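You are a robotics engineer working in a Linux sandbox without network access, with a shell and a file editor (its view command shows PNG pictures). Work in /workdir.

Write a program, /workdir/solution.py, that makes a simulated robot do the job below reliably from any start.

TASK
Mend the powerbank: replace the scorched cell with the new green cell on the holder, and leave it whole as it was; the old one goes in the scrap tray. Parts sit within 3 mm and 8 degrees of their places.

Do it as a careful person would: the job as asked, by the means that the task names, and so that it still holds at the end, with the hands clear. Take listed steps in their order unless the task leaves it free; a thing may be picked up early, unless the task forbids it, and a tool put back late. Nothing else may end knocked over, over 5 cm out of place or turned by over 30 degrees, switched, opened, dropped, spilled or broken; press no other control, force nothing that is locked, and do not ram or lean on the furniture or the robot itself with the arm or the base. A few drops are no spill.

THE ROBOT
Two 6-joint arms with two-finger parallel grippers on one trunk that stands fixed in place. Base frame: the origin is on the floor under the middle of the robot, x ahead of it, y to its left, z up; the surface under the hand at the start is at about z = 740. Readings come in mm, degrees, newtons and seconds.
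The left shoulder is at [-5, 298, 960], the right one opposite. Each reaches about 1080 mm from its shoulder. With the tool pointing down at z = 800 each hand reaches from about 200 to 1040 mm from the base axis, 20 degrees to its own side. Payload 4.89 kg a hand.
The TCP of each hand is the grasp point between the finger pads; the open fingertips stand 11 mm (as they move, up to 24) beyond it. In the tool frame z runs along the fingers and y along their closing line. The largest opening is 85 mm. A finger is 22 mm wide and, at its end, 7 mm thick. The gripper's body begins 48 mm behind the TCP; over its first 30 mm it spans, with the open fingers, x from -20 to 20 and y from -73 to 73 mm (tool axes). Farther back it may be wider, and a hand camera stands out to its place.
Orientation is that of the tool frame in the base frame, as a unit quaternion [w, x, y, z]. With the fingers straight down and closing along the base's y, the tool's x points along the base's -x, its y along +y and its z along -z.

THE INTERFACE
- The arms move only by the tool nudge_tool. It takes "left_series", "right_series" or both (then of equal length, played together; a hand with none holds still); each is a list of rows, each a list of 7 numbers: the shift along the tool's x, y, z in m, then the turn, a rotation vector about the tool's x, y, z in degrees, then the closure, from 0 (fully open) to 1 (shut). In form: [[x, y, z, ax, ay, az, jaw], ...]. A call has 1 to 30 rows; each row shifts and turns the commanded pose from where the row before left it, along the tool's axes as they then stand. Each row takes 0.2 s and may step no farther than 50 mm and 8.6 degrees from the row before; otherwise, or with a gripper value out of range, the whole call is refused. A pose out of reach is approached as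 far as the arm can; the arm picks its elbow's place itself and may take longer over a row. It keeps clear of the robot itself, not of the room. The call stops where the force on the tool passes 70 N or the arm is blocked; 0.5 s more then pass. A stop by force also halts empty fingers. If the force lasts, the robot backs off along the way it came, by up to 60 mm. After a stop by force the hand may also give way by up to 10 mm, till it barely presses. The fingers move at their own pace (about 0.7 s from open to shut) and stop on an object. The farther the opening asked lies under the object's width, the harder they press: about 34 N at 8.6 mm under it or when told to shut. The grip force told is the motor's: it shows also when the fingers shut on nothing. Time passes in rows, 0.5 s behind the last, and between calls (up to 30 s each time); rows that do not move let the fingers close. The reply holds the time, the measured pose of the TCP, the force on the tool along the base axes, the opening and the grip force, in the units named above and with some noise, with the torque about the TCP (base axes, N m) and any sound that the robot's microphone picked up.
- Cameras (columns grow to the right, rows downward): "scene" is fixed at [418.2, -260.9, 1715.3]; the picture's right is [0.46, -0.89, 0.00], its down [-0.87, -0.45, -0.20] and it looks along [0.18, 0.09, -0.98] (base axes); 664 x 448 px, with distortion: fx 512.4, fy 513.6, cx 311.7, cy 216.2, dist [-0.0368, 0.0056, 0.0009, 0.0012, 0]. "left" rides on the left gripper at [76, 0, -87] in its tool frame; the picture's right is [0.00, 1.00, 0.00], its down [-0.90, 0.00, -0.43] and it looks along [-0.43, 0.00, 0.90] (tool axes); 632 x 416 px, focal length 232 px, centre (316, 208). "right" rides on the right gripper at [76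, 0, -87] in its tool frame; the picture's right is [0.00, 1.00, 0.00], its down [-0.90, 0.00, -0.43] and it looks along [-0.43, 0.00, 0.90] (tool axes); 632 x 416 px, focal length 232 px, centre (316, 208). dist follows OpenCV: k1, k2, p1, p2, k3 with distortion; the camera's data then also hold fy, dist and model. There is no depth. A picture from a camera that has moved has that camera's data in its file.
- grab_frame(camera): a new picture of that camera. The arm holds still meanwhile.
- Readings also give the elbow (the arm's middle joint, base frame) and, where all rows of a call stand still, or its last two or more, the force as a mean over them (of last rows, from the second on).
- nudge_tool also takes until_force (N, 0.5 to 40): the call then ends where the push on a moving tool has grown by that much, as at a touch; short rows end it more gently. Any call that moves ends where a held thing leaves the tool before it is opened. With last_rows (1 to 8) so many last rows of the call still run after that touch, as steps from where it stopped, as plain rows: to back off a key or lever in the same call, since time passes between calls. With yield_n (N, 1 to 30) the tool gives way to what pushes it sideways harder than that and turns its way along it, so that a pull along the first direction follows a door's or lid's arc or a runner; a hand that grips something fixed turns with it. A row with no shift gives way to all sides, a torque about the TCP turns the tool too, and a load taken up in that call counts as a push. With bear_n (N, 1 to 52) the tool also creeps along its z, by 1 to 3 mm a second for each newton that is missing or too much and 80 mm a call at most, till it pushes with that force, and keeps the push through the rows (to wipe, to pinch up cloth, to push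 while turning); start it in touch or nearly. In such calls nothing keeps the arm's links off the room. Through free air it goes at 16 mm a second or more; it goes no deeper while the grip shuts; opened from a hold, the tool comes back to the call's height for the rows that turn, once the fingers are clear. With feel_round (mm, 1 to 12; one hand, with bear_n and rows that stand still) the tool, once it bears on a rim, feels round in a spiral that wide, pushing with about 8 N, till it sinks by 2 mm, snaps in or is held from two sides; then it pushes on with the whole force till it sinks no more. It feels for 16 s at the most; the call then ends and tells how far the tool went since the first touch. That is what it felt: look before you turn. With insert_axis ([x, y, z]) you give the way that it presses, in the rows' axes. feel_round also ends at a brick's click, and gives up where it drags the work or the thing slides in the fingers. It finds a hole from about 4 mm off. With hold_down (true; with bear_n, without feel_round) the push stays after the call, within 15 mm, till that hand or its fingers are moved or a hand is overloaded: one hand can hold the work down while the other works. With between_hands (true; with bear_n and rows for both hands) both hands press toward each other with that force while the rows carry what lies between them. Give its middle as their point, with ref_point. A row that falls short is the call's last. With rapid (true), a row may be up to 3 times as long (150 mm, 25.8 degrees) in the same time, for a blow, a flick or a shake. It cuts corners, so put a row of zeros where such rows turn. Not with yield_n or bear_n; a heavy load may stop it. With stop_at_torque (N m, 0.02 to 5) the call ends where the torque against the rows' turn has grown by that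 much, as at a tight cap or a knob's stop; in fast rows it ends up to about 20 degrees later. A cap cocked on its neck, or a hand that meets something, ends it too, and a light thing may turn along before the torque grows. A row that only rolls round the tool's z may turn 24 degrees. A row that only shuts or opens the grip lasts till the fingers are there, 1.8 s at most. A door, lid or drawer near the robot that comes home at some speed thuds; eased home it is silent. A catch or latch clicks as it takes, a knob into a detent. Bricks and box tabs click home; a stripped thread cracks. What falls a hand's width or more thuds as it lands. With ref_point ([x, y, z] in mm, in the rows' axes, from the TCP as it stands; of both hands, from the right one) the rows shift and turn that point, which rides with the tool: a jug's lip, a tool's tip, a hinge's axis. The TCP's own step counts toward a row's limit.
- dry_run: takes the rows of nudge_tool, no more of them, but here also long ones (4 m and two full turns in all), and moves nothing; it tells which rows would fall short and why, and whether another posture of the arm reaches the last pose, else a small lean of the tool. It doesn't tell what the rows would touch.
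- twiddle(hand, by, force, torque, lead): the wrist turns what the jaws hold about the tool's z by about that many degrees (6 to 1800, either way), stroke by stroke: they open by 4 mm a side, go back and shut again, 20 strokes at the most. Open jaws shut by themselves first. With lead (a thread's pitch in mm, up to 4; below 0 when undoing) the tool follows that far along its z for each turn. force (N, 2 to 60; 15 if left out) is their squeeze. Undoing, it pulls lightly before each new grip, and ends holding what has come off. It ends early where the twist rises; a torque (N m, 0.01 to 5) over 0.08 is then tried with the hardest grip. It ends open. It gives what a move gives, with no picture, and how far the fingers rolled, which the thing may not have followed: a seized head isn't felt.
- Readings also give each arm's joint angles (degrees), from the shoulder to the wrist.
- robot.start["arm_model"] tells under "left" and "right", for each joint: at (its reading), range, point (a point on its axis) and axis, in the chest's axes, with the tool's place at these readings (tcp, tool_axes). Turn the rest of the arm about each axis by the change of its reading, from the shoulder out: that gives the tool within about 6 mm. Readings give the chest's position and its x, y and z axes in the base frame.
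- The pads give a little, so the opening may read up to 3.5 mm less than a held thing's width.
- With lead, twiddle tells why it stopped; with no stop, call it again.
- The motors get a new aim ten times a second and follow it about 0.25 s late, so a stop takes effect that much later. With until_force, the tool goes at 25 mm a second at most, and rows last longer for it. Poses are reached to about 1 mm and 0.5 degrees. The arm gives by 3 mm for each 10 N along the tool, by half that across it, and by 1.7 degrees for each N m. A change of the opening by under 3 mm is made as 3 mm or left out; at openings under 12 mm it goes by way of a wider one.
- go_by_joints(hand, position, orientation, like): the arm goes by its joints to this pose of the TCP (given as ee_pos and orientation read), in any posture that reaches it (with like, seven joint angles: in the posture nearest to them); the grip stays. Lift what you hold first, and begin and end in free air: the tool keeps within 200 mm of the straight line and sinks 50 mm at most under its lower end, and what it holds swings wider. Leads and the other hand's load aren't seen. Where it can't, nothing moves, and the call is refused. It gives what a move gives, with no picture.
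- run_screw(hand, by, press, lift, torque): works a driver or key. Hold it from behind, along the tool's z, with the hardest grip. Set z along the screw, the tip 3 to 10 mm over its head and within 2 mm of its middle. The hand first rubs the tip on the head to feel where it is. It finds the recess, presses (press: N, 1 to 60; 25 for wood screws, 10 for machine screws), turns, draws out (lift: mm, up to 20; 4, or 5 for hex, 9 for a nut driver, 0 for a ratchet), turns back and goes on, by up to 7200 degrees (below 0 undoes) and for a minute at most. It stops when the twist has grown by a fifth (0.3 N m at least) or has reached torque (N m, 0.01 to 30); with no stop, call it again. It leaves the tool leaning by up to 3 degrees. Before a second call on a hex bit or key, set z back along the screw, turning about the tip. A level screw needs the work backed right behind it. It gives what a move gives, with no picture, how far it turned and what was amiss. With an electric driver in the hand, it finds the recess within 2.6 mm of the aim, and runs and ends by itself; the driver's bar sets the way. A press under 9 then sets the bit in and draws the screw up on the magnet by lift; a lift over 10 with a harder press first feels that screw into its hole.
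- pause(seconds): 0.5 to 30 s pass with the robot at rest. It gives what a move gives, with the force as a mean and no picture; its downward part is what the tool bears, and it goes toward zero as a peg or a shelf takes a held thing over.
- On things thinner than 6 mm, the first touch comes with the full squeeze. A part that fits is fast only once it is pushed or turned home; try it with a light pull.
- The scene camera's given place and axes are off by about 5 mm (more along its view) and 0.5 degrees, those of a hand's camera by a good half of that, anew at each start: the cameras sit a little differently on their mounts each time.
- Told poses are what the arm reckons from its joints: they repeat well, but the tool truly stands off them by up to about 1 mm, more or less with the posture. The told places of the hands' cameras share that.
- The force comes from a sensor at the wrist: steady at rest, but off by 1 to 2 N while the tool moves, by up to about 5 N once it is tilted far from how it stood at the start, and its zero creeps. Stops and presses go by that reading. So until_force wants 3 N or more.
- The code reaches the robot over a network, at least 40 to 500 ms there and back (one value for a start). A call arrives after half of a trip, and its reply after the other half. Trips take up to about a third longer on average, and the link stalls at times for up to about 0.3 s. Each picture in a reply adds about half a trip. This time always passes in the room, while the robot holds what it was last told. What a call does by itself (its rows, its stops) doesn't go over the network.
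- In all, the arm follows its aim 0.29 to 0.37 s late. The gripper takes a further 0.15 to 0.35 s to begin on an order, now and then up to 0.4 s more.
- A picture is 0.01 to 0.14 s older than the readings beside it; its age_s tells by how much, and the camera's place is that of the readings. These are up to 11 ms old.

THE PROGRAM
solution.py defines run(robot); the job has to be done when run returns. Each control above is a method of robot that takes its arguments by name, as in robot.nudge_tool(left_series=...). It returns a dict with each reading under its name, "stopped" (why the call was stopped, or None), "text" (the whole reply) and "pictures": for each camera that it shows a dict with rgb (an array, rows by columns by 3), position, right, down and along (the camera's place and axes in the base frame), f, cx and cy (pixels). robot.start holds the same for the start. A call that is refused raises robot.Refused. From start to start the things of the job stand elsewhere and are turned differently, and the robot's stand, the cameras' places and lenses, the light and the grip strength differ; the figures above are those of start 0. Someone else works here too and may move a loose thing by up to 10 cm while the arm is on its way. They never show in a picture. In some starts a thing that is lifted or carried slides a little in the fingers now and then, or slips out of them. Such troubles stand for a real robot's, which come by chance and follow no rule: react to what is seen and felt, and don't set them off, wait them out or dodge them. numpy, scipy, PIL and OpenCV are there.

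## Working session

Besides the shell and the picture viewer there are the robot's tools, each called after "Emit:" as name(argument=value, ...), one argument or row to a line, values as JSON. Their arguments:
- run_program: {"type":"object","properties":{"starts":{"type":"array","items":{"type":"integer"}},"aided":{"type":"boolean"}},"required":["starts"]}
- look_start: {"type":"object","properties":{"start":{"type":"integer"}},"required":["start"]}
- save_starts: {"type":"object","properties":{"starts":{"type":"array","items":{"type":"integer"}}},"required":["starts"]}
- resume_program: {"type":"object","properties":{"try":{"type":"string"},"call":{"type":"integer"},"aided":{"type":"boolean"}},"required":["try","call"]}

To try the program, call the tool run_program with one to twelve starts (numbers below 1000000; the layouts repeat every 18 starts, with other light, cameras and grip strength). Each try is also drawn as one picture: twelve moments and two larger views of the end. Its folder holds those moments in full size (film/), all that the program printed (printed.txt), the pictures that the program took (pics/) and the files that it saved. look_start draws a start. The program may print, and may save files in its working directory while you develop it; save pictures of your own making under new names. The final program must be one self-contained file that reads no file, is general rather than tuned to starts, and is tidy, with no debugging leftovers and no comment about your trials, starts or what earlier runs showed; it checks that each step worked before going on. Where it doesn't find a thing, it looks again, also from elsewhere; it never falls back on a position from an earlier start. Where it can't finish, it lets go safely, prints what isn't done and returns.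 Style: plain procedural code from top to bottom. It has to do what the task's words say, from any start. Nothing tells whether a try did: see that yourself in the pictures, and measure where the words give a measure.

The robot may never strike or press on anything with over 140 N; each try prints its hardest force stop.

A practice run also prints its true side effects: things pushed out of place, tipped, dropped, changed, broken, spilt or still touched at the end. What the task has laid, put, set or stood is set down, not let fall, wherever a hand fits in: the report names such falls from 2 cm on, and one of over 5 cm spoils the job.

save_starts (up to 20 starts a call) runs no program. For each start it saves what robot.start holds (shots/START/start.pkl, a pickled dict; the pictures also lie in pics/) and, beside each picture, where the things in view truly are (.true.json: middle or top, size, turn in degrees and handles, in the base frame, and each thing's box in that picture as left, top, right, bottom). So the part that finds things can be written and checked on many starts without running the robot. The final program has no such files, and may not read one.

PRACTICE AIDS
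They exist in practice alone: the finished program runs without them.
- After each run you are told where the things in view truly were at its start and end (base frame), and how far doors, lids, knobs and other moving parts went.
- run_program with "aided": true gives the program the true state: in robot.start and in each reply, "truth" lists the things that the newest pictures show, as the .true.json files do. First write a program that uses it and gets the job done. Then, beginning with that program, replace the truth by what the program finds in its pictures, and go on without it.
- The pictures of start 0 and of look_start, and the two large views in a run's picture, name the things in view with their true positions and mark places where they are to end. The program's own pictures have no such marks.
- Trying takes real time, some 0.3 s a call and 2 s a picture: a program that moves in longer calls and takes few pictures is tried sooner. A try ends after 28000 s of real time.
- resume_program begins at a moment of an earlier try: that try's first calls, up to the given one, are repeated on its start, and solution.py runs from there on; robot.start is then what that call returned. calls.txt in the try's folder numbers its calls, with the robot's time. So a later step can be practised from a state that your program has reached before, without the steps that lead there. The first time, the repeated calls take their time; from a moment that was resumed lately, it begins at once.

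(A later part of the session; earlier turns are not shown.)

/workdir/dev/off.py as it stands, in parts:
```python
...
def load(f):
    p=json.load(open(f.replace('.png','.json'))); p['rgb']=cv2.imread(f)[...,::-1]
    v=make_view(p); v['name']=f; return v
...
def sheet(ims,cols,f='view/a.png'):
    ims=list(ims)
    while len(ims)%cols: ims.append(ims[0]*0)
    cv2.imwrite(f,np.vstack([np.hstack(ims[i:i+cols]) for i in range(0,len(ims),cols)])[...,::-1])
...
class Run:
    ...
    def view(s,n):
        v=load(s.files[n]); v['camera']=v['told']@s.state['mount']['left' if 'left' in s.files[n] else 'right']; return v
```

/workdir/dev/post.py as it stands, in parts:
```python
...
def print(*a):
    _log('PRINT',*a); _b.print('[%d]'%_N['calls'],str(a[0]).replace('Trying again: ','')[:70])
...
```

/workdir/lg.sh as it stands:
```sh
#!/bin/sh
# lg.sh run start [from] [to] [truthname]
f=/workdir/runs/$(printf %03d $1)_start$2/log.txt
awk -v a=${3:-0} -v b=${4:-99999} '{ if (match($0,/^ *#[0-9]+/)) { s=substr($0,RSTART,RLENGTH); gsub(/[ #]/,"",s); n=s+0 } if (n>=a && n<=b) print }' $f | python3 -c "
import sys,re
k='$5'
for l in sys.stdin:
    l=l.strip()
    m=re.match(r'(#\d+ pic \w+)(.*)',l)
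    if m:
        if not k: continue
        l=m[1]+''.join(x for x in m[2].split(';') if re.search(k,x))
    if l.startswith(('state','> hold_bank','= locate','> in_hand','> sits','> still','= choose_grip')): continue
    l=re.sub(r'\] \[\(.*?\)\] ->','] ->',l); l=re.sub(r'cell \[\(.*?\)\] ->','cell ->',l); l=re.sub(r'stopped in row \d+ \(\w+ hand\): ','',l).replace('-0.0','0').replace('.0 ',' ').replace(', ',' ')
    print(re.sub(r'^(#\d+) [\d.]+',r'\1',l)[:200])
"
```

Emit:
run_program(
  starts=[10,14,15,16,17],
  aided=true,
)

```text
start 10: the program ran to its end; ended at 361 s after 223 calls; force stops 0; side effects: none; picture: runs/015_start10/film.png
truly, at the start (base frame, mm): powerbank middle [837.0, -12.0, 755.0], turned -27.0 degrees; green cell middle [637.0, -313.0, 749.0], turned -156.0 degrees; powerbank lid middle [852.0, -20.0, 758.0], turned -27.0 degrees; scrap tray top [755.0, -179.0, 743.0], turned 97.0 degrees; holder middle [725.0, -398.0, 747.0], turned -103.0 degrees; black charger box middle [705.0, 140.0, 753.0], turned -96.0 degrees; scrap tray middle [755.0, -179.0, 754.0], turned -83.0 degrees; brown mailer right inner wall middle [715.0, 241.0, 741.0], turned to 0.0 degrees (shut 90.0, open 0.0); brown mailer right front ear middle [626.0, 319.0, 741.0], turned to -0.0 degrees (shut 90.0, open 0.0); brown mailer right wall top middle [715.0, 275.0, 741.0], turned to 0.0 degrees (shut 90.0, open 0.0); brown mailer right outer wall middle [715.0, 310.0, 741.0], turned to -0.0 degrees (shut 90.0, open 0.0); orange cable box middle [825.0, 140.0, 749.0], turned -96.0 degrees; brown mailer right back ear middle [804.0, 319.0, 741.0], turned to -0.0 degrees (shut 90.0, open 0.0); brown mailer front wall middle [625.0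, 440.0, 741.0], turned to 0.0 degrees (shut 90.0, open 0.0); brown mailer middle [715.0, 440.0, 741.0], turned -90.0 degrees; powerbank leaflet middle [1091.0, -211.0, 873.0], turned -104.0 degrees
truly, at the end (base frame, mm): powerbank middle [836.0, -13.0, 755.0], turned -27.0 degrees; powerbank lid middle [852.0, -20.0, 758.0], turned -27.0 degrees; scorched cell middle [754.0, -179.0, 753.0], turned -38.0 degrees; scrap tray top [755.0, -179.0, 743.0], turned 97.0 degrees; scrap tray middle [755.0, -179.0, 754.0], turned -83.0 degrees; orange cable box middle [825.0, 140.0, 749.0], turned -96.0 degrees; black charger box middle [705.0, 140.0, 753.0], turned -96.0 degrees; powerbank leaflet middle [1091.0, -211.0, 873.0], turned -104.0 degrees; brown mailer right inner wall middle [715.0, 241.0, 741.0], turned to 0.0 degrees (shut 90.0, open 0.0); holder middle [725.0, -398.0, 747.0], turned -103.0 degrees; brown mailer right lid wing middle [895.0, 330.0, 741.0], turned to 0.0 degrees (shut 90.0, open 0.0)
truly, parts that move: brown mailer right inner wall turns from 90 (shut) to 0 (open) degrees: 0 at the start, 0 to 0 on the way, 0 at the end; brown mailer right front ear turns from 90 (shut) to 0 (open) degrees: -0 at the start, -0 to -0 on the way, -0 at the end; brown mailer right wall top turns from 90 (shut) to 0 (open) degrees: 0 at the start, 0 to 0 on the way, 0 at the end; brown mailer right outer wall turns from 90 (shut) to 0 (open) degrees: -0 at the start, -0 to -0 on the way, -0 at the end; brown mailer right back ear turns from 90 (shut) to 0 (open) degrees: -0 at the start, -0 to -0 on the way, -0 at the end; brown mailer front wall turns from 90 (shut) to 0 (open) degrees: 0 at the start, 0 to 0 on the way, 0 at the end; brown mailer right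 lid wing turns from 90 (shut) to 0 (open) degrees: 0 at the start, 0 to 0 on the way, 0 at the end; brown mailer back wall turns from 90 (shut) to 0 (open) degrees: -0 at the start, -0 to -0 on the way, -0 at the end
[222] The powerbank is mended.

start 14: the program ran to its end; ended at 350 s after 258 calls; force stops 0; side effects: none; picture: runs/015_start14/film.png
truly, at the start (base frame, mm): powerbank middle [591.0, -86.0, 755.0], turned -128.0 degrees; green cell middle [547.0, -286.0, 749.0], turned 58.0 degrees; powerbank lid middle [580.0, -99.0, 758.0], turned -128.0 degrees; scrap tray top [771.0, -132.0, 743.0], turned 16.0 degrees; black charger box middle [605.0, 140.0, 753.0], turned -96.0 degrees; orange cable box middle [725.0, 140.0, 749.0], turned -96.0 degrees; brown mailer right inner wall middle [615.0, 241.0, 741.0], turned to 0.0 degrees (shut 90.0, open 0.0); brown mailer right wall top middle [615.0, 275.0, 741.0], turned to 0.0 degrees (shut 90.0, open 0.0); brown mailer right outer wall middle [615.0, 310.0, 741.0], turned to -0.0 degrees (shut 90.0, open 0.0); brown mailer right back ear middle [704.0, 319.0, 741.0], turned to -0.0 degrees (shut 90.0, open 0.0); scrap tray middle [771.0, -132.0, 754.0], turned -164.0 degrees; holder middle [662.0, -342.0, 747.0], turned -84.0 degrees; brown mailer right front ear middle [526.0, 319.0, 741.0], turned to -0.0 degrees (shut 90.0, open 0.0); brown mailer right lid wing middle [795.0, 330.0, 741.0], turned to 0.0 degrees (shut 90.0, open 0.0); brown mailer middle [615.0, 440.0, 741.0], turned -90.0 degrees; brown mailer back wall middle [706.0, 440.0, 741.0], turned to -0.0 degrees (shut 90.0, open 0.0)
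truly, at the end (base frame, mm): powerbank middle [591.0, -86.0, 755.0], turned -128.0 degrees; powerbank lid middle [581.0, -100.0, 758.0], turned -128.0 degrees; scorched cell middle [771.0, -132.0, 753.0], turned -119.0 degrees; scrap tray top [771.0, -132.0, 743.0], turned 16.0 degrees; scrap tray middle [771.0, -132.0, 754.0], turned -164.0 degrees; brown mailer right front ear middle [526.0, 319.0, 741.0], turned to -0.0 degrees (shut 90.0, open 0.0); holder middle [662.0, -342.0, 747.0], turned -84.0 degrees; black charger box middle [605.0, 140.0, 753.0], turned -96.0 degrees; brown mailer right inner wall middle [615.0, 241.0, 741.0], turned to 0.0 degrees (shut 90.0, open 0.0); brown mailer right wall top middle [615.0, 275.0, 741.0], turned to 0.0 degrees (shut 90.0, open 0.0); brown mailer right outer wall middle [615.0, 310.0, 741.0], turned to -0.0 degrees (shut 90.0, open 0.0); orange cable box middle [725.0, 140.0, 749.0], turned -96.0 degrees; brown mailer front wall middle [525.0, 440.0, 741.0], turned to 0.0 degrees (shut 90.0, open 0.0); brown mailer right back ear middle [704.0, 319.0, 741.0], turned to -0.0 degrees (shut 90.0, open 0.0); brown mailer middle [615.0, 440.0, 741.0], turned -90.0 degrees; brown mailer back wall middle [706.0, 440.0, 741.0], turned to -0.0 degrees (shut 90.0, open 0.0)
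truly, parts that move: brown mailer right inner wall turns from 90 (shut) to 0 (open) degrees: 0 at the start, 0 to 0 on the way, 0 at the end; brown mailer right wall top turns from 90 (shut) to 0 (open) degrees: 0 at the start, 0 to 0 on the way, 0 at the end; brown mailer right outer wall turns from 90 (shut) to 0 (open) degrees: -0 at the start, -0 to -0 on the way, -0 at the end; brown mailer right back ear turns from 90 (shut) to 0 (open) degrees: -0 at the start, -0 to -0 on the way, -0 at the end; brown mailer right front ear turns from 90 (shut) to 0 (open) degrees: -0 at the start, -0 to -0 on the way, -0 at the end; brown mailer right lid wing turns from 90 (shut) to 0 (open) degrees: 0 at the start, 0 to 0 on the way, 0 at the end; brown mailer back wall turns from 90 (shut) to 0 (open) degrees: -0 at the start, -0 to -0 on the way, -0 at the end; brown mailer front wall turns from 90 (shut) to 0 (open) degrees: 0 at the start, 0 to 0 on the way, 0 at the end
[128] the clamp is no longer where it was.
[187] the clamp is not home in its seat.
[257] The powerbank is mended.

start 15: the program ran to its end; ended at 340 s after 202 calls; force stops 0; side effects: none; picture: runs/015_start15/film.png
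truly, at the start (base frame, mm): powerbank middle [534.0, -103.0, 755.0], turned -114.0 degrees; green cell middle [434.0, -43.0, 749.0], turned 61.0 degrees; powerbank lid middle [527.0, -118.0, 758.0], turned -114.0 degrees; scrap tray top [535.0, -256.0, 743.0], turned 90.0 degrees; orange cable box middle [525.0, 140.0, 749.0], turned -96.0 degrees; black charger box middle [405.0, 140.0, 753.0], turned -96.0 degrees; scrap tray middle [535.0, -256.0, 754.0], turned -90.0 degrees; brown mailer right inner wall middle [415.0, 241.0, 741.0], turned to 0.0 degrees (shut 90.0, open 0.0); brown mailer right wall top middle [415.0, 275.0, 741.0], turned to 0.0 degrees (shut 90.0, open 0.0); brown mailer right back ear middle [504.0, 319.0, 741.0], turned to -0.0 degrees (shut 90.0, open 0.0); brown mailer right lid wing middle [595.0, 330.0, 741.0], turned to 0.0 degrees (shut 90.0, open 0.0); powerbank leaflet middle [780.0, -180.0, 873.0], turned -77.0 degrees; brown mailer right outer wall middle [415.0, 310.0, 741.0], turned to -0.0 degrees (shut 90.0, open 0.0); holder middle [365.0, -234.0, 747.0], turned -123.0 degrees
truly, at the end (base frame, mm): powerbank middle [533.0, -103.0, 755.0], turned -114.0 degrees; powerbank lid middle [526.0, -119.0, 758.0], turned -114.0 degrees; scorched cell middle [534.0, -256.0, 753.0], turned -136.0 degrees; scrap tray top [535.0, -256.0, 743.0], turned 90.0 degrees; scrap tray middle [535.0, -256.0, 754.0], turned -90.0 degrees; powerbank leaflet middle [780.0, -180.0, 873.0], turned -77.0 degrees; holder middle [365.0, -234.0, 747.0], turned -123.0 degrees; brown mailer right inner wall middle [415.0, 241.0, 741.0], turned to 0.0 degrees (shut 90.0, open 0.0); brown mailer right wall top middle [415.0, 275.0, 741.0],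 turned to 0.0 degrees (shut 90.0, open 0.0); black charger box middle [405.0, 140.0, 753.0], turned -96.0 degrees; orange cable box middle [525.0, 140.0, 749.0], turned -96.0 degrees; brown mailer right back ear middle [504.0, 319.0, 741.0], turned to -0.0 degrees (shut 90.0, open 0.0); brown mailer right outer wall middle [415.0, 310.0, 741.0], turned to -0.0 degrees (shut 90.0, open 0.0); brown mailer right lid wing middle [595.0, 330.0, 741.0], turned to 0.0 degrees (shut 90.0, open 0.0); mailer leaflet middle [839.0, 440.0, 873.0], turned -90.0 degrees
truly, parts that move: brown mailer right inner wall turns from 90 (shut) to 0 (open) degrees: 0 at the start, 0 to 0 on the way, 0 at the end; brown mailer right wall top turns from 90 (shut) to 0 (open) degrees: 0 at the start, 0 to 0 on the way, 0 at the end; brown mailer right back ear turns from 90 (shut) to 0 (open) degrees: -0 at the start, -0 to -0 on the way, -0 at the end; brown mailer right lid wing turns from 90 (shut) to 0 (open) degrees: 0 at the start, 0 to 0 on the way, 0 at the end; brown mailer right outer wall turns from 90 (shut) to 0 (open) degrees: -0 at the start, -0 to -0 on the way, -0 at the end; brown mailer back wall turns from 90 (shut) to 0 (open) degrees: -0 at the start, -0 to -0 on the way, -0 at the end; brown mailer lid turns from 90 (shut) to 0 (open) degrees: -0 at the start, -0 to -0 on the way, -0 at the end; brown mailer tuck flap turns from 90 (shut) to 0 (open) degrees: 0 at the start, 0 to 0 on the way, 0 at the end
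[79] the old cell slipped out of the fingers.
[201] The powerbank is mended.

start 16: the program ran to its end; ended at 304 s after 220 calls; force stops 0; side effects: none; picture: runs/015_start16/film.png
truly, at the start (base frame, mm): powerbank middle [710.0, -166.0, 755.0], turned -109.0 degrees; green cell middle [715.0, -414.0, 749.0], turned -144.0 degrees; powerbank lid middle [704.0, -182.0, 758.0], turned -109.0 degrees; scrap tray top [513.0, -226.0, 743.0], turned 149.0 degrees; black charger box middle [555.0, 40.0, 753.0], turned -96.0 degrees; holder middle [488.0, -428.0, 747.0], turned -108.0 degrees; orange cable box middle [675.0, 40.0, 749.0], turned -96.0 degrees; brown mailer right inner wall middle [565.0, 141.0, 741.0], turned to 0.0 degrees (shut 90.0, open 0.0); brown mailer right wall top middle [565.0, 175.0, 741.0], turned to 0.0 degrees (shut 90.0, open 0.0); brown mailer right outer wall middle [565.0, 210.0, 741.0], turned to -0.0 degrees (shut 90.0, open 0.0); brown mailer right front ear middle [476.0, 219.0, 741.0], turned to -0.0 degrees (shut 90.0, open 0.0); brown mailer right back ear middle [654.0, 219.0, 741.0], turned to -0.0 degrees (shut 90.0, open 0.0); powerbank leaflet middle [874.0, -295.0, 873.0], turned -90.0 degrees; scrap tray middle [513.0, -226.0, 754.0], turned -31.0 degrees; brown mailer right lid wing middle [745.0, 230.0, 741.0], turned to 0.0 degrees (shut 90.0, open 0.0)
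truly, at the end (base frame, mm): powerbank middle [710.0, -167.0, 755.0], turned -108.0 degrees; powerbank lid middle [705.0, -183.0, 758.0], turned -108.0 degrees; scorched cell middle [510.0, -224.0, 753.0], turned -121.0 degrees; scrap tray top [513.0, -226.0, 743.0], turned 149.0 degrees; powerbank leaflet middle [874.0, -295.0, 873.0], turned -90.0 degrees; brown mailer right front ear middle [476.0, 219.0, 741.0], turned to -0.0 degrees (shut 90.0, open 0.0); scrap tray middle [513.0, -226.0, 754.0], turned -31.0 degrees; brown mailer right outer wall middle [565.0, 210.0, 741.0], turned to -0.0 degrees (shut 90.0, open 0.0); brown mailer right wall top middle [565.0, 175.0, 741.0], turned to 0.0 degrees (shut 90.0, open 0.0); brown mailer front wall middle [475.0, 340.0, 741.0], turned to 0.0 degrees (shut 90.0, open 0.0); brown mailer right inner wall middle [565.0, 141.0, 741.0], turned to 0.0 degrees (shut 90.0, open 0.0); orange cable box middle [675.0, 40.0, 749.0], turned -96.0 degrees; brown mailer middle [565.0, 340.0, 741.0], turned -90.0 degrees; brown mailer right back ear middle [654.0, 219.0, 741.0], turned to -0.0 degrees (shut 90.0, open 0.0); black charger box middle [555.0, 40.0, 753.0], turned -96.0 degrees; brown mailer back wall middle [656.0, 340.0, 741.0], turned to -0.0 degrees (shut 90.0, open 0.0)
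truly, parts that move: brown mailer right inner wall turns from 90 (shut) to 0 (open) degrees: 0 at the start, 0 to 0 on the way, 0 at the end; brown mailer right wall top turns from 90 (shut) to 0 (open) degrees: 0 at the start, 0 to 0 on the way, 0 at the end; brown mailer right outer wall turns from 90 (shut) to 0 (open) degrees: -0 at the start, -0 to -0 on the way, -0 at the end; brown mailer right front ear turns from 90 (shut) to 0 (open) degrees: -0 at the start, -0 to -0 on the way, -0 at the end; brown mailer right back ear turns from 90 (shut) to 0 (open) degrees: -0 at the start, -0 to -0 on the way, -0 at the end; brown mailer right lid wing turns from 90 (shut) to 0 (open) degrees: 0 at the start, 0 to 0 on the way, 0 at the end; brown mailer front wall turns from 90 (shut) to 0 (open) degrees: 0 at the start, 0 to 0 on the way, 0 at the end; brown mailer back wall turns from 90 (shut) to 0 (open) degrees: -0 at the start, -0 to -0 on the way, -0 at the end
[219] The powerbank is mended.

start 17: the program ran to its end; ended at 261 s after 188 calls; force stops 0; side effects: none; picture: runs/015_start17/film.png
truly, at the start (base frame, mm): powerbank middle [551.0, -159.0, 755.0], turned -79.0 degrees; green cell middle [615.0, -446.0, 749.0], turned -145.0 degrees; powerbank lid middle [554.0, -175.0, 758.0], turned -79.0 degrees; scrap tray top [725.0, -200.0, 743.0], turned 161.0 degrees; black charger box middle [605.0, 140.0, 753.0], turned -96.0 degrees; holder middle [534.0, -317.0, 747.0], turned -94.0 degrees; orange cable box middle [725.0, 140.0, 749.0], turned -96.0 degrees; brown mailer right inner wall middle [615.0, 241.0, 741.0], turned to 0.0 degrees (shut 90.0, open 0.0); brown mailer right wall top middle [615.0, 275.0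, 741.0], turned to 0.0 degrees (shut 90.0, open 0.0); brown mailer right outer wall middle [615.0, 310.0, 741.0], turned to -0.0 degrees (shut 90.0, open 0.0); scrap tray middle [725.0, -200.0, 754.0], turned -19.0 degrees; brown mailer right back ear middle [704.0, 319.0, 741.0], turned to -0.0 degrees (shut 90.0, open 0.0); brown mailer right front ear middle [526.0, 319.0, 741.0], turned to -0.0 degrees (shut 90.0, open 0.0); brown mailer right lid wing middle [795.0, 330.0, 741.0], turned to 0.0 degrees (shut 90.0, open 0.0)
truly, at the end (base frame, mm): powerbank middle [552.0, -159.0, 755.0], turned -80.0 degrees; green cell middle [570.0, -173.0, 751.0], turned -80.0 degrees; green cell middle [596.0, -306.0, 749.0], turned -94.0 degrees; cell clamp middle [658.0, -87.0, 752.0], turned -80.0 degrees; powerbank lid middle [668.0, -335.0, 752.0], turned -81.0 degrees; scorched cell middle [726.0, -201.0, 753.0], turned -64.0 degrees; scrap tray top [725.0, -200.0, 743.0], turned 161.0 degrees; holder middle [534.0, -317.0, 747.0], turned -94.0 degrees; scrap tray middle [725.0, -200.0, 754.0], turned -19.0 degrees; black charger box middle [605.0, 140.0, 753.0], turned -96.0 degrees; brown mailer right inner wall middle [615.0, 241.0, 741.0], turned to 0.0 degrees (shut 90.0, open 0.0); brown mailer right back ear middle [704.0, 319.0, 741.0], turned to -0.0 degrees (shut 90.0, open 0.0); orange cable box middle [725.0, 140.0, 749.0], turned -96.0 degrees; powerbank leaflet middle [1000.0, -337.0, 873.0], turned -88.0 degrees; brown mailer right lid wing middle [795.0, 330.0, 741.0], turned to 0.0 degrees (shut 90.0, open 0.0)
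truly, parts that move: brown mailer right inner wall turns from 90 (shut) to 0 (open) degrees: 0 at the start, 0 to 0 on the way, 0 at the end; brown mailer right wall top turns from 90 (shut) to 0 (open) degrees: 0 at the start, 0 to 0 on the way, 0 at the end; brown mailer right outer wall turns from 90 (shut) to 0 (open) degrees: -0 at the start, -0 to -0 on the way, -0 at the end; brown mailer right back ear turns from 90 (shut) to 0 (open) degrees: -0 at the start, -0 to -0 on the way, -0 at the end; brown mailer right front ear turns from 90 (shut) to 0 (open) degrees: -0 at the start, -0 to -0 on the way, -0 at the end; brown mailer right lid wing turns from 90 (shut) to 0 (open) degrees: 0 at the start, 0 to 0 on the way, 0 at the end; brown mailer front wall turns from 90 (shut) to 0 (open) degrees: 0 at the start, 0 to 0 on the way, 0 at the end; brown mailer back wall turns from 90 (shut) to 0 (open) degrees: -0 at the start, -0 to -0 on the way, -0 at the end
[106] the new cell slipped out of the fingers.
[122] the fingers met something on the way to the new cell.
[134] the fingers met something on the way to the new cell.
[146] the fingers met something on the way to the new cell.
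[158] the fingers met something on the way to the new cell.
[170] the fingers met something on the way to the new cell.
[182] Stopped: the fingers met something on the way to the new cell. Not don
```

```bash
cd /workdir && python3 sm.py 15; ./lg.sh 15 17 92 124 greence
```

```text
015/10 OK re0 new@33.0 cla@33.2 F5 lid@30.0 F4 | lo:old 0.53 he:new 0.64 si:good 0.65 st:new 0.72 | mv 1.2
015/14 OK re2 new@33.5 cla@36.4 cla@33.6 F5 lid@29.5 F4 | st:clam 0.00 he:new 0.58 lo:clam 0.70 st:new 0.73 | mv 1.3
015/15 OK re1 new@33.9 cla@33.7 F3 lid@30.3 F5 | he:new 0.62 si:old 0.75 st:new 0.76 si:new 0.76 | mv 0.8
015/16 OK re0 new@34.1 cla@35.9 F4 lid@30.0 F5 | he:new 0.61 si:good 0.71 si:old 0.73 st:new 0.74 | mv 1.5
015/17 FAIL re6 | st:new 0.69 si:old 0.71 lo:old 0.75 lo:new 0.82 | mv 0.5
#92 r (631.9 -319.1 845.3 180 0.2 0) F [0.2 0.3 0.2] w 85.1 0.0
#93 pic right greence[569 -173 751] -80 6 greence[615 -446 749] -145 0
#94 r (631.5 -389.1 845.3 -179.9 0 -0.1) F [-0.2 -0.1 0.4] w 85.1 0.0
#95 pic right greence[570 -173 751] -80 6 greence[615 -446 749] -145 0
= search [v93,v95] new cell -> [(616 -444.2 749.8 -144.9 0 0.0),0.86]
#96 r (658.3 -243.9 1049.9 180 0 0.2) F [-0.2 0.6 -0.3] w 85.1 0.1
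#97 pic right greence[569 -173 751] -80 6 greence[615 -446 749] -145 0
> pick_up new cell (616 -444.2 749.8 -144.9 0 0.0)
#98 r (627.1 -435.9 815 35 20 0.0) F [-0.4 1.1 -0.3] w 85.1 0.1
#99 pic right greence[569 -173 751] -80 7 greence[615 -446 749] -145 0
~ refine new cell [v99] d (0 0.2 0 0.1 0 0.0) like 0.69
#100 r (627.8 -435.8 815.7 34.9 20.2 0.1) F [0.2 1.3 -0.3] w 26.8 0.0
#101 r (627.5 -435.8 791.1 34.9 20.2 0.1) F [0.3 1.7 0.4] w 26.8 0.1
#102 r (621.1 -439.8 768.5 34.9 20.2 0.1) F [-0.1 1.1 0.1] w 26.8 0.0
#103 r (621 -439.7 768.4 35.4 20.2 0.0) F [0.2 0.8 0.0] w 18 35.9
#104 r (620.9 -439.8 777.8 35.4 20.2 0.0) F [0.9 1.5 -1.9] w 18 36.2
#105 r (620.9 -439.9 807.5 35.4 20.2 0.0) F [-0.2 1.0 -1.8] w 18 35.6
> set_aside
= choose_spot new cell -> (753.5 -53 749 -79.5 0 0.0)
#106 r (673 -283.2 807.8 61.4 20.6 0.0) F [-0.5 0.8 0.1] w 0 28.9 the held thing left the tool; the commanded pose is now the measured one
PRINT Trying again: the new cell slipped out of the fingers.
> empty_hand
#107 r (672.9 -282.9 820 61.4 20.6 0.0) F [-0.1 0.5 -1.1] w 0 28.9
#108 r (657.2 -244.4 1050.3 179.9 -0.1 0.0) F [-0.2 0.5 -1.4] w 0 28.5
#109 pic right greence[569 -173 751] -80 8 greence[596 -306 749] -94 15
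> fetch new cell
> locate new cell
#110 r (685.3 -254 844.6 -179.8 0.1 0.1) F [-0.1 0.9 -0.5] w 85.1 0.1
#111 pic right greence[569 -173 751] -80 8 greence[596 -306 749] -94 15
#112 r (685.2 -324.5 845 -179.8 0.1 -0.2) F [-0.6 0.9 0.1] w 85.1 0.0
#113 pic right greence[570 -173 751] -80 8 greence[596 -306 749] -94 15
= search [v111,v113] new cell -> [(597 -304.2 749.7 -93.9 0 0.0),0.84]
#114 r (612.4 -269.3 845 -179.8 0.2 0.0) F [-0.1 0.2 -0.4] w 85.1 0.1
#115 pic right greence[569 -173 751] -80 8 greence[596 -306 749] -94 15
#116 r (612.2 -339.4 844.8 179.7 0.1 -0.2) F [0.4 0.8 -0.4] w 85.1 0.0
#117 pic right greence[570 -174 751] -80 8 greence[596 -306 749] -94 15
= search [v115,v117] new cell -> [(597 -303.7 749.9 -93.8 0 0.0),0.83]
> pick_up new cell (597 -303.7 749.9 -93.8 0 0.0)
#118 r (596.9 -303.7 814.6 -93.8 -0.1 -0.1) F [0.3 0.2 -0.1] w 85.1 0.1
#119 pic right greence[569 -173 751] -80 8 greence[596 -306 749] -94 15
~ refine new cell [v119] d (-0.1 -0.2 0 0.3 0 0.0) like 0.72
#120 r (596.8 -303.4 814.8 -93.9 -0.1 -0.1) F [0.4 -0.1 0.1] w 26.8 0.0
#121 r (596.9 -303.4 793.4 -93.9 -0.1 -0.1) F [-0.5 0.3 0.0] w 26.8 0.0
#122 r (597.1 -303.5 772.8 -93.9 -0.1 -0.1) F [-0.4 0.7 -0.2] w 26.8 0.1 TOUCH
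PRINT Trying again: the fingers met something on the way to the new cell.
> empty_hand
#123 r (596.3 -303.9 820.1 -93.9 -0.2 0.0) F [0.7 0.0 -0.7] w 26.8 0.2
#124 r (657 -244.6 1049.6 -180 0.2 0.2) F [0.0 0.1 -0.6] w 26.8 0.0
```

```bash
cd /workdir && ./lg.sh 15 14 118 222 cellcla | cut -c1-170; cat dev/off.py
```

```text
#118 pic right cellcla[740 -256 752] -128 0
#119 pic left cellcla[740 -256 752] -128 0
~ refine new cell [v118,v119] d (-0.1 -0.5 0.2 0.3 -0.7 0.0) like 0.77 0.77
= sits -> True
> persist check_good_cell
#120 r (580.6 -99.4 825.2 -127.7 0 0.4) F [-0.5 -0.2 -0.7] w 85.3 0.0
#121 pic right cellcla[740 -256 752] -128 0
#122 pic left cellcla[740 -256 752] -128 0
~ refine good cell [v121,v122] d (-0.4 0.6 0.7 0 -1.6 0) like 0.72 0.78
= sits -> True
> persist put_in clamp
> fetch clamp
> locate clamp
#123 r (755.1 -220.7 844.3 -180 -0.2 -0.3) F [-0.1 -0.1 -0.8] w 85.3 0.0
#124 pic right cellcla[740 -256 752] -128 0
#125 r (755 -291.2 844.6 -179.9 0 0.1) F [0.1 0.0 -0.1] w 85.3 0.1
#126 pic right cellcla[740 -256 752] -128 0
= search [v124,v126] clamp [] -> [(740.4 -256.2 752.7 -128 0 0),0.95]
> pick_up clamp (740.4 -256.2 752.7 -128 0 0)
#127 r (740.4 -256.3 814.3 -127.8 -0.1 0.2) F [-0.3 -0.4 -0.3] w 85.3 0.1
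#128 pic right cellcla[791 -223 748] -134 90
~ refine clamp [v128] d (0 0 0 0 0 0.0) like 0.00
PRINT Trying again: the clamp is no longer where it was.
> empty_hand
#129 r (740.4 -256.3 819.6 -127.9 -0.1 0.2) F [-0.2 -0.1 -0.4] w 85.3 0.0
#130 r (659.5 -255.1 1049.9 -179.9 0 0.0) F [0.2 -0.7 -0.8] w 85.3 0.0
#131 pic right cellcla[791 -223 748] -134 90
> fetch clamp
> locate clamp
#132 r (755.9 -221.1 845.1 -179.9 -0.1 0) F [0.0 -0.2 -0.2] w 85.3 0.0
#133 pic right cellcla[791 -223 748] -134 90
#134 r (755.8 -291.4 845 -179.9 0.1 -0.2) F [-0.1 -0.4 -0.3] w 85.3 0.0
#135 pic right cellcla[791 -223 748] -134 90
= search [v133,v135] clamp [] -> [(791.6 -222.1 753.7 33.7 64.7 168.4),0.70]
#136 r (806.6 -186.7 845 -179.9 0 0.0) F [-0.5 -0.1 -0.8] w 85.3 0.1
#137 pic right cellcla[791 -223 748] -134 90
#138 r (806.4 -257.5 844.7 -179.9 0.1 -0.1) F [-0.1 -0.2 -0.4] w 85.3 0.0
#139 pic right cellcla[791 -223 748] -134 90
= search [v137,v139] clamp [] -> [(791 -223.4 747.9 -118 90 15.7),0.85]
#140 r (659.5 -254.9 1050.1 179.5 0.1 -0.1) F [0.2 -0.1 -0.9] w 85.3 0.0
#141 pic right cellcla[791 -223 748] -134 90
> pick_up clamp (791 -223.4 747.9 -118 90 15.7)
#142 r (769 -247.1 815.5 46.2 -44.8 0.1) F [-0.3 0.0 -1.5] w 85.3 0.0
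#143 pic right cellcla[791 -223 748] -134 90
~ refine clamp [v143] d (0 -0.1 0 0 0 0.2) like 0.96
#144 r (768.9 -247 815.3 46.4 -44.8 0.0) F [-0.5 -0.2 -2.0] w 64.4 0.1
#145 r (769.6 -245.9 779.8 46.3 -44.8 -0.1) F [0.4 -0.1 -1.7] w 64.4 0.2
#146 r (780.4 -234.1 763.5 46.4 -44.8 0.0) F [-0.1 0.0 -1.3] w 64.4 0.1
#147 r (780.4 -234.2 763.6 46.4 -44.8 0.0) F [-0.2 -0.1 -1.8] w 51.8 24.5
#148 r (780.7 -234 773.2 46.4 -44.8 0.0) F [-0.1 -0.1 -2.7] w 51.8 23.6
#149 r (780.6 -233.9 803.6 46.4 -44.8 0.0) F [0.5 -0.6 -2.1] w 51.8 23.9
> set_aside
= choose_spot clamp -> (540 -423 752 -97.7 0 0.0)
#150 r (780.7 -234.1 806.8 46.4 -44.8 0.0) F [0.3 -0.4 -2.1] w 51.8 23.6
#151 r (541.9 -406.9 806.8 81.8 45.2 -0.1) F [-1.3 -0.7 1.8] w 51.8 23.6
> set_down (540 -423 752 -97.7 0 0.0)
#152 r (541.5 -406.7 773.2 82.4 45.1 0.1) F [-1.3 -1.2 2.0] w 51.8 24.0
#153 r (541.8 -406.5 767.4 82.2 45.1 0.0) F [-1.6 -0.9 2.7] w 51.8 23.9 TOUCH
#154 r (541.8 -406.5 767.4 82.2 45.1 0.0) F [-1.4 -1.3 2.0] w 64.1 0.0
#155 r (543.2 -389.5 784.3 82.4 45.1 0.1) F [-1.2 -1.1 1.5] w 64.1 0.1
> locate clamp
#156 r (543.4 -389.6 814.9 82.4 45.1 0.1) F [-1.6 -0.9 1.6] w 64.1 0.1
#157 r (554.8 -357.1 845.5 180 0.1 -0.2) F [-0.1 -0.4 -0.6] w 85.3 0.1
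#158 pic right cellcla[540 -422 752] -98 0
#159 r (554.4 -428 845.1 179.9 0.1 0) F [-0.2 -0.4 -0.3] w 85.3 0.1
#160 pic right cellcla[540 -422 752] -98 0
= search [v158,v160] clamp [] -> [(540.4 -422.5 752 82.1 0 0),0.94]
> pick_up clamp (540.4 -422.5 752 -97.9 0 0.0)
#161 r (540.9 -422.5 815.3 -98 -0.2 0.0) F [0.2 0.0 -0.5] w 85 0.0
#162 pic right cellcla[540 -422 752] -98 0
~ refine clamp [v162] d (-0.1 -0.7 0 -0.1 0 0) like 0.82
#163 r (540.7 -422.7 815.4 -98 -0.2 -0.2) F [0.1 0.0 0.0] w 64.1 0.1
#164 r (540.1 -422.7 792.9 -98 -0.2 -0.2) F [-0.2 -0.1 0.4] w 64.1 0.0
#165 r (540.3 -422.9 768.5 -98 -0.2 -0.2) F [-0.5 -0.4 0.1] w 64.1 0.1
#166 r (540.2 -422.8 768.7 -98 -0.2 -0.2) F [-0.2 -0.2 0.2] w 51.5 23.7
#167 r (539.9 -422.4 778.8 -98 -0.2 -0.2) F [0.2 -0.5 -0.9] w 51.5 23.9
#168 r (540.2 -422.8 808.9 -98 -0.2 -0.2) F [0.0 -0.3 -0.7] w 51.5 23.6
#169 r (579.2 -100 808.8 -127.5 0 0.0) F [0.2 -0.3 -0.1] w 51.5 24.2
#170 pic right cellcla[580 -100 792] -127 1
#171 pic left cellcla[580 -100 792] -127 1
~ held clamp like 0.89 max 0.89
= in_hand -> (-0.7 -0.6 16.7 -0.1 -0.4 -179.3)
#172 r (579.7 -100 784.6 -127.5 -0.4 -0.3) F [-0.1 -0.1 -0.2] w 51.5 24.4
#173 pic right cellcla[580 -100 768] -127 0
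#174 pic left cellcla[580 -100 768] -127 0
~ held clamp like 0.88 max 0.88
= in_hand -> (-0.4 -0.8 16.7 0.2 0.6 -179.4)
#175 r (579.5 -99.1 783.7 -127.5 0.6 -0.9) F [0.3 -0.3 -0.2] w 51.5 23.8
#176 r (579.8 -99.4 776.4 -127.5 0.6 -0.9) F [0.5 -0.6 0.2] w 51.5 23.7 TOUCH
> press_home
#177 r (580.1 -99.6 775.9 -127.5 0.7 -0.8) F [-3.8 -4.7 16.5] w 51.5 24.4
#178 r (580.5 -99.4 773.9 -127.5 0.9 -0.6) F [-2.7 -3.3 22.1] w 51.5 23.6
#179 r (580.3 -99.1 768.6 -127.6 0.6 -0.2) F [-3.0 -2.2 16.3] w 51.5 24.3
#180 r (580.5 -99.1 768.5 -127.6 0.6 -0.1) F [-3.9 -2.4 25.8] w 51.5 23.7
#181 r (580.6 -99.2 768.7 -127.6 0.7 -0.3) F [0.3 -0.9 9.8] w 51.5 23.5
= press_home -> False
#182 r (580.3 -99.4 769.1 -127.6 0.6 -0.2) F [0.1 -0.2 -0.2] w 64.4 0.1
#183 r (579.8 -99.8 789 -127.6 0.7 -0.7) F [0.0 -0.1 -0.7] w 64.4 0.1
#184 r (579.5 -99.7 815.5 -127.6 0.7 -0.7) F [-0.1 0.5 -0.7] w 64.4 0.0
#185 r (580.7 -99.4 825.2 -127.5 -0.1 -0.1) F [0.1 -0.2 -0.5] w 85.3 0.0
#186 pic right cellcla[580 -100 756] -127 0
#187 pic left cellcla[580 -100 756] -127 0
~ refine clamp [v186,v187] d (0.7 0.2 1 0.4 -0.5 0.1) like 0.93 0.95
= sits -> False
PRINT Trying again: the clamp is not home in its seat.
> empty_hand
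#188 r (659.7 -254.5 1049.9 -180 0.2 0.2) F [-0.1 -0.3 -0.8] w 85.3 0.1
#189 pic right cellcla[580 -100 756] -128 0
> fetch clamp
> locate clamp
#190 r (562.6 -64.9 845.1 -127.5 0.1 -0.1) F [0.2 -0.5 -0.4] w 85.3 0.1
#191 pic right cellcla[580 -100 756] -127 0
#192 r (618.6 -108.8 845.4 -127.7 0.1 -0.2) F [0.0 0.0 -0.5] w 85.3 0.0
#193 pic right cellcla[580 -100 756] -128 0
= search [v191,v193] clamp [] -> [(582.5 -99.3 752.9 -126.9 0 0),0.96]
> pick_up clamp (582.5 -99.3 752.9 -126.9 0 0)
#194 r (582.2 -99.2 815.4 -127.2 0.1 0.1) F [0.0 -0.2 -0.5] w 85.3 0.1
#195 pic right cellcla[580 -100 756] -127 0
~ refine clamp [v195] d (-0.2 -1.3 0 -0.8 0 0.0) like 0.94
#196 r (582.1 -99.2 814.8 -127.2 0.1 -0.1) F [0.2 -0.5 -0.2] w 64.4 0.0
#197 r (582.1 -99.3 793 -126.8 0.1 -0.1) F [0.0 -0.3 -0.2] w 64.4 0.1
#198 r (582.5 -99.2 770.1 -126.8 0.1 -0.1) F [0.3 -0.1 0.1] w 64.4 0.1
#199 r (582 -99 770.3 -126.7 -0.3 0) F [-0.4 0.2 -0.4] w 51.8 24.2
#200 r (582 -99.1 780.3 -126.7 -0.3 0.1) F [-0.4 -0.4 -0.5] w 51.8 23.9
#201 r (581.8 -98.1 809.9 -126.7 -0.3 0.1) F [-0.1 -0.3 -0.5] w 51.8 23.5
#202 r (580.6 -98.9 809.3 -127.5 -0.3 0.1) F [0.2 -0.1 -0.4] w 51.8 24.2
#203 pic right cellcla[580 -101 795] -128 0
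#204 pic left cellcla[580 -101 795] -128 0
~ held clamp like 0.90 max 0.90
= in_hand -> (1.9 -0.8 14.3 0.6 -0.9 -179.8)
#205 r (580.9 -97.9 781.8 -127.1 -0.7 -0.4) F [0.0 0.0 0.2] w 51.8 23.7
#206 pic right cellcla[580 -100 767] -128 1
#207 pic left cellcla[580 -100 767] -128 1
~ held clamp like 0.89 max 0.90
= in_hand -> (2.1 -0.9 14.4 0.6 0.8 179.7)
#208 r (580.8 -97.1 782.3 -127.1 0.8 0.7) F [-0.1 -0.3 -0.4] w 51.8 23.9
#209 r (581.4 -97.7 773.6 -127.1 0.7 0.5) F [-0.5 0.2 0.0] w 51.8 24.1 TOUCH
> press_home
#210 r (581.5 -98.2 769 -127.2 0.5 0.4) F [-1.6 -4.4 7.2] w 51.8 23.9 heard: snap
#211 r (581.8 -97.9 768.9 -127.2 0.6 0.4) F [-4.3 -5.3 17.2] w 51.8 23.9
#212 r (582.2 -97.6 768.7 -127.2 0.6 0.3) F [-4.6 -3.5 21.4] w 51.8 23.8
#213 r (581.8 -97.9 768.8 -127.2 0.6 0.2) F [0.4 -2.0 4.9] w 51.8 23.5
= press_home -> True
#214 r (581.7 -98.1 768.8 -127.3 0.6 0.2) F [-0.1 -0.1 0.0] w 64.8 0.0
#215 r (581.5 -97.1 790.4 -127.3 0.6 0.2) F [-0.4 -0.3 -0.7] w 64.8 0.0
#216 r (581.1 -97.3 815.5 -127.3 0.6 0.2) F [0.0 -0.1 -0.6] w 64.8 0.1
#217 r (580.2 -99.4 824.5 -127.7 0.2 0.5) F [0.2 -0.2 -0.8] w 85.3 0.1
#218 pic right cellcla[581 -100 755] -128 0
#219 pic left cellcla[581 -100 755] -128 0
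~ refine clamp [v218,v219] d (0.6 0.5 0.1 0.2 -0.3 0.2) like 0.94 0.95
= sits -> True
> persist put_in lid
> fetch lid
> locate lid
#220 r (650.8 -180 845.2 179.9 -0.1 -0.1) F [-0.3 -0.4 -0.6] w 85.3 0.0
#221 pic right cellcla[581 -100 755] -128 0
#222 r (650.2 -249.1 844.9 179.9 0 -0.2) F [0.4 -0.1 -0.2] w 85.3 0.1
import json,glob,os,sys,time
for f in sorted(glob.glob('/workdir/src/*.py')): exec(compile(open(f).read(),f,'exec'))
np.set_printoptions(precision=2,suppress=True,linewidth=200)
def load(f):
    p=json.load(open(f.replace('.png','.json'))); p['rgb']=cv2.imread(f)[...,::-1]
    v=make_view(p); v['name']=f; return v
def six(T): return np.r_[T[:3,3],Rotation.from_matrix(T[:3,:3]).as_euler('ZYX',degrees=True)]
PAL={MAT:(0,90,90),BLACK:(40,0,40),WHITE:(255,255,255),BLUE:(0,0,255),GREEN:(0,255,0),BROWN:(140,100,40),ORANGE:(255,160,0),RED:(255,0,0)}
def labels(v):
    o=np.full(v['rgb'].shape,128,np.uint8)
    for k,c in PAL.items(): o[v['masks'][k]]=c
    return o
def overlay(v,items,size=600,lab=False,half=None):
    O=[outline(v,SHAPES[n],inverse(v['camera'])@T) for n,T in items]
    allp=np.vstack([o[1] for o in O]+[project(v,items[0][1][:3,3])[None]]); c=(allp.min(0)+allp.max(0))/2; h=half or (allp.max(0)-allp.min(0)).max()/2+15
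    s=size/2/h; M=np.array([[s,0,size/2-s*c[0]],[0,s,size/2-s*c[1]]])
    im=labels(v) if lab else (255*(v['rgb']/255)**0.75).astype(np.uint8)
    im=cv2.warpAffine(im,M,(size,size),flags=cv2.INTER_NEAREST if lab else cv2.INTER_CUBIC)
    for p in allp[:-1]: cv2.circle(im,tuple(int(x) for x in np.round((M@np.r_[p,1])*8)),10,(255,255,0),-1,cv2.LINE_AA,3)
    return im
def sheet(ims,cols,f='view/a.png'):
    ims=list(ims)
    while len(ims)%cols: ims.append(ims[0]*0)
    cv2.imwrite(f,np.vstack([np.hstack(ims[i:i+cols]) for i in range(0,len(ims),cols)])[...,::-1])
import pickle,re
class Run:
    def __init__(s,n,k='*'):
        s.d=glob.glob('/workdir/runs/%03d_start%s'%(n,k))[0]
        s.state=pickle.load(open(s.d+'/state.pkl','rb')); state.update(s.state)
        s.lines=open(s.d+'/log.txt').read().split('\n')
        files=sorted(f for f in glob.glob(s.d+'/pics/*.png') if not os.path.basename(f).startswith('000_'))
        s.files={}; s.tool={}; s.truth={}; k=0; last=None
        for l in s.lines:
            m=re.match(r' *#(\d+) pic (\w+)(.*)',l)
            if m:
                s.files[int(m[1])]=files[k]; assert m[2] in files[k]; k+=1; s.tool[int(m[1])]=last
                s.truth[int(m[1])]={a:pose(*eval(b),int(c)) for a,b,c in re.findall(r'(\w+)(\[.*?\]) (-?\d+)',m[3])}
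            m=re.match(r' *#(\d+) \S+ r \((.*?)\)',l)
            if m: last=pose(*map(float,m[2].split()))@DOWN
    def view(s,n):
        v=load(s.files[n]); v['camera']=v['told']@s.state['mount']['left' if 'left' in s.files[n] else 'right']; return v
```

```bash
cd /workdir && python3 - <<'E'
exec(open('dev/off.py').read())
R=Run(15,17)
ims=[(255*(R.view(n)['rgb']/255)**0.75).astype(np.uint8) for n in (109,115,117,119)]
sheet(ims,2)
E
```

```text
(no output)
```

View /workdir/view/a.png

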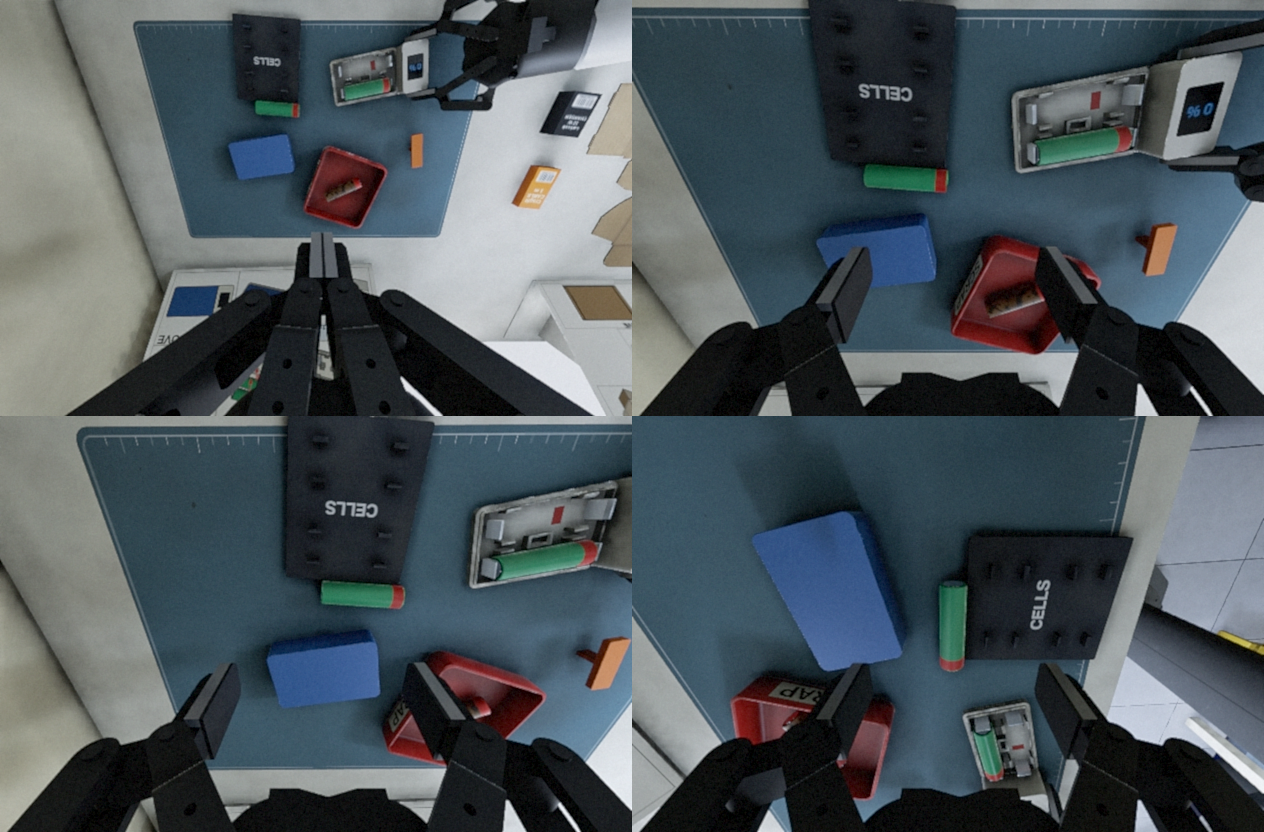

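```bash
cd /workdir && ./lg.sh 15 15 74 100 scorche | cut -c1-150; grep -h -A8 '"green cell"' shots/*/*right*.true.json 2>/dev/null | head -5; python3 - <<'E'
import json,glob
for d in sorted(glob.glob('/workdir/shots/*'),key=lambda d:int(d.split('/')[-1])):
    z=set()
    for f in glob.glob(d+'/**/*.true.json',recursive=True):
        j=json.load(open(f)); L=j if isinstance(j,list) else j.get('things',[])
        for t in L:
            if t['name']=='green cell' and 'centre' in t: z.add(round(t['centre'][2]))
    print(d.split('/')[-1],z,end='; ')
E
```

```text
#74 pic left scorche[514 -113 751] -114 5
~ refine old cell [v73,v74] d (-0.3 0 0.1 -0.8 -0.1 0) like 0.72 0.79
= sits -> True
> pull_out old cell
#75 r (526.8 -117.7 824.5 -113.6 -0.1 0.2) F [0.9 -0.6 0.2] w 21.3 0.0
#76 r (511 -111.4 794.6 -113.7 -0.2 5.1) F [-0.2 0.5 0.8] w 21.3 0.1
#77 r (512.7 -111.7 774 -113.7 -0.1 5.0) F [1.4 -0.2 1.4] w 21.3 0.1 TOUCH
#78 r (512.6 -111.7 774.2 -113.7 -0.1 5.0) F [0.7 -0.4 1.2] w 17.6 31.0
#79 r (512.5 -111.6 784.6 -113.7 -0.2 5.1) F [0.6 -0.1 0.5] w 0 22.7 the held thing left the tool; the commanded pose is now the measured one
PRINT Trying again: the old cell slipped out of the fingers.
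> empty_hand
#80 r (512.4 -111.5 820 -113.7 -0.2 5.1) F [0.9 -0.6 -0.3] w 0 22.5
#81 r (499.6 -251.8 1049.7 -179.9 0 -0.1) F [-0.4 -0.3 0.4] w 0 22.3
#82 pic right scorche[513 -113 751] -114 11
> locate tray
#83 r (550.6 -221.3 844.6 -179.8 0.1 0.0) F [0.5 0.2 0.5] w 85.3 0.0
#84 pic right scorche[513 -113 751] -114 11
#85 r (550.7 -291.1 844.8 179.8 0.1 -0.1) F [-1.0 0.7 0.3] w 85.3 0.1
#86 pic right scorche[513 -113 751] -114 11
= search [v84,v86] tray [] -> [(535.6 -256 739.8 89.3 0 0),0.95]
#87 r (527.8 -118.1 825.1 -113.5 -0.3 0.1) F [0.5 -0.7 0.3] w 85.3 0.0
#88 pic right scorche[513 -113 751] -114 11
#89 pic left scorche[513 -113 751] -114 11
~ refine old cell [v88,v89] d (-0.5 -0.5 0.1 -0.9 -0.2 0) like 0.73 0.77
= sits -> True
> pull_out old cell
#90 r (528.4 -117.4 825.2 -113.6 -0.2 0.1) F [0.4 -0.3 0.8] w 21.3 0.2
#91 r (511 -110.5 794.4 -113.8 0.3 5.0) F [0.7 0.1 0.4] w 20.8 0.1
#92 r (512.6 -110.8 773.9 -113.7 0.2 4.8) F [-0.2 -0.7 1.5] w 20.8 0 TOUCH
#93 r (512.6 -110.7 774.3 -113.7 0.2 4.8) F [0.2 -0.6 1.5] w 17.6 31.0
#94 r (512.1 -111.1 783.9 -113.7 0.2 4.8) F [0.5 -0.8 -1.8] w 17.6 30.8
#95 r (512.3 -110.7 812.1 -113.6 -0.2 4.8) F [0.3 -0.4 -0.7] w 17.6 31.1
#96 r (536.3 -255.1 812 -136 -0.1 0) F [0.0 -0.8 -0.2] w 17.6 30.7
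> tray_below (535.6 -256 740 89.3 0 0.0)
#97 pic right scorche[535 -256 789] -136 8
= tray_below -> True
> set_down (535.6 -256 752 -135.7 0 0.0)
#98 r (536 -255.6 781.9 -135.9 0.2 0.3) F [0.4 -0.6 -0.5] w 17.6 30.5
#99 r (535.8 -255.6 775.7 -136 0.2 0.2) F [0.5 0.0 0.2] w 17.6 30.6 TOUCH
#100 r (535.8 -255.6 775.7 -136 0.2 0.2) F [0.2 -0.2 0.1] w 29.7 0.1
0 {749}; 1 {749}; 2 {749}; 3 {749}; 4 {749}; 5 {749}; 6 {749}; 7 {749}; 8 {749}; 9 {749}; 10 {749}; 11 {752}; 12 {749}; 13 {749}; 14 {749}; 15 {749}; 16 {749}; 17 {749}; 18 {749}; 19 {749}; 20 {749}; 21 {749}; 22 {749}; 23 {749}; 24 {749}; 25 {749}; 26 {749}; 27 {749}; 28 {749}; 29 {752}; 30 {749}; 31 {749}; 32 {749}; 33 {749}; 34 {749}; 35 {749}; 
```

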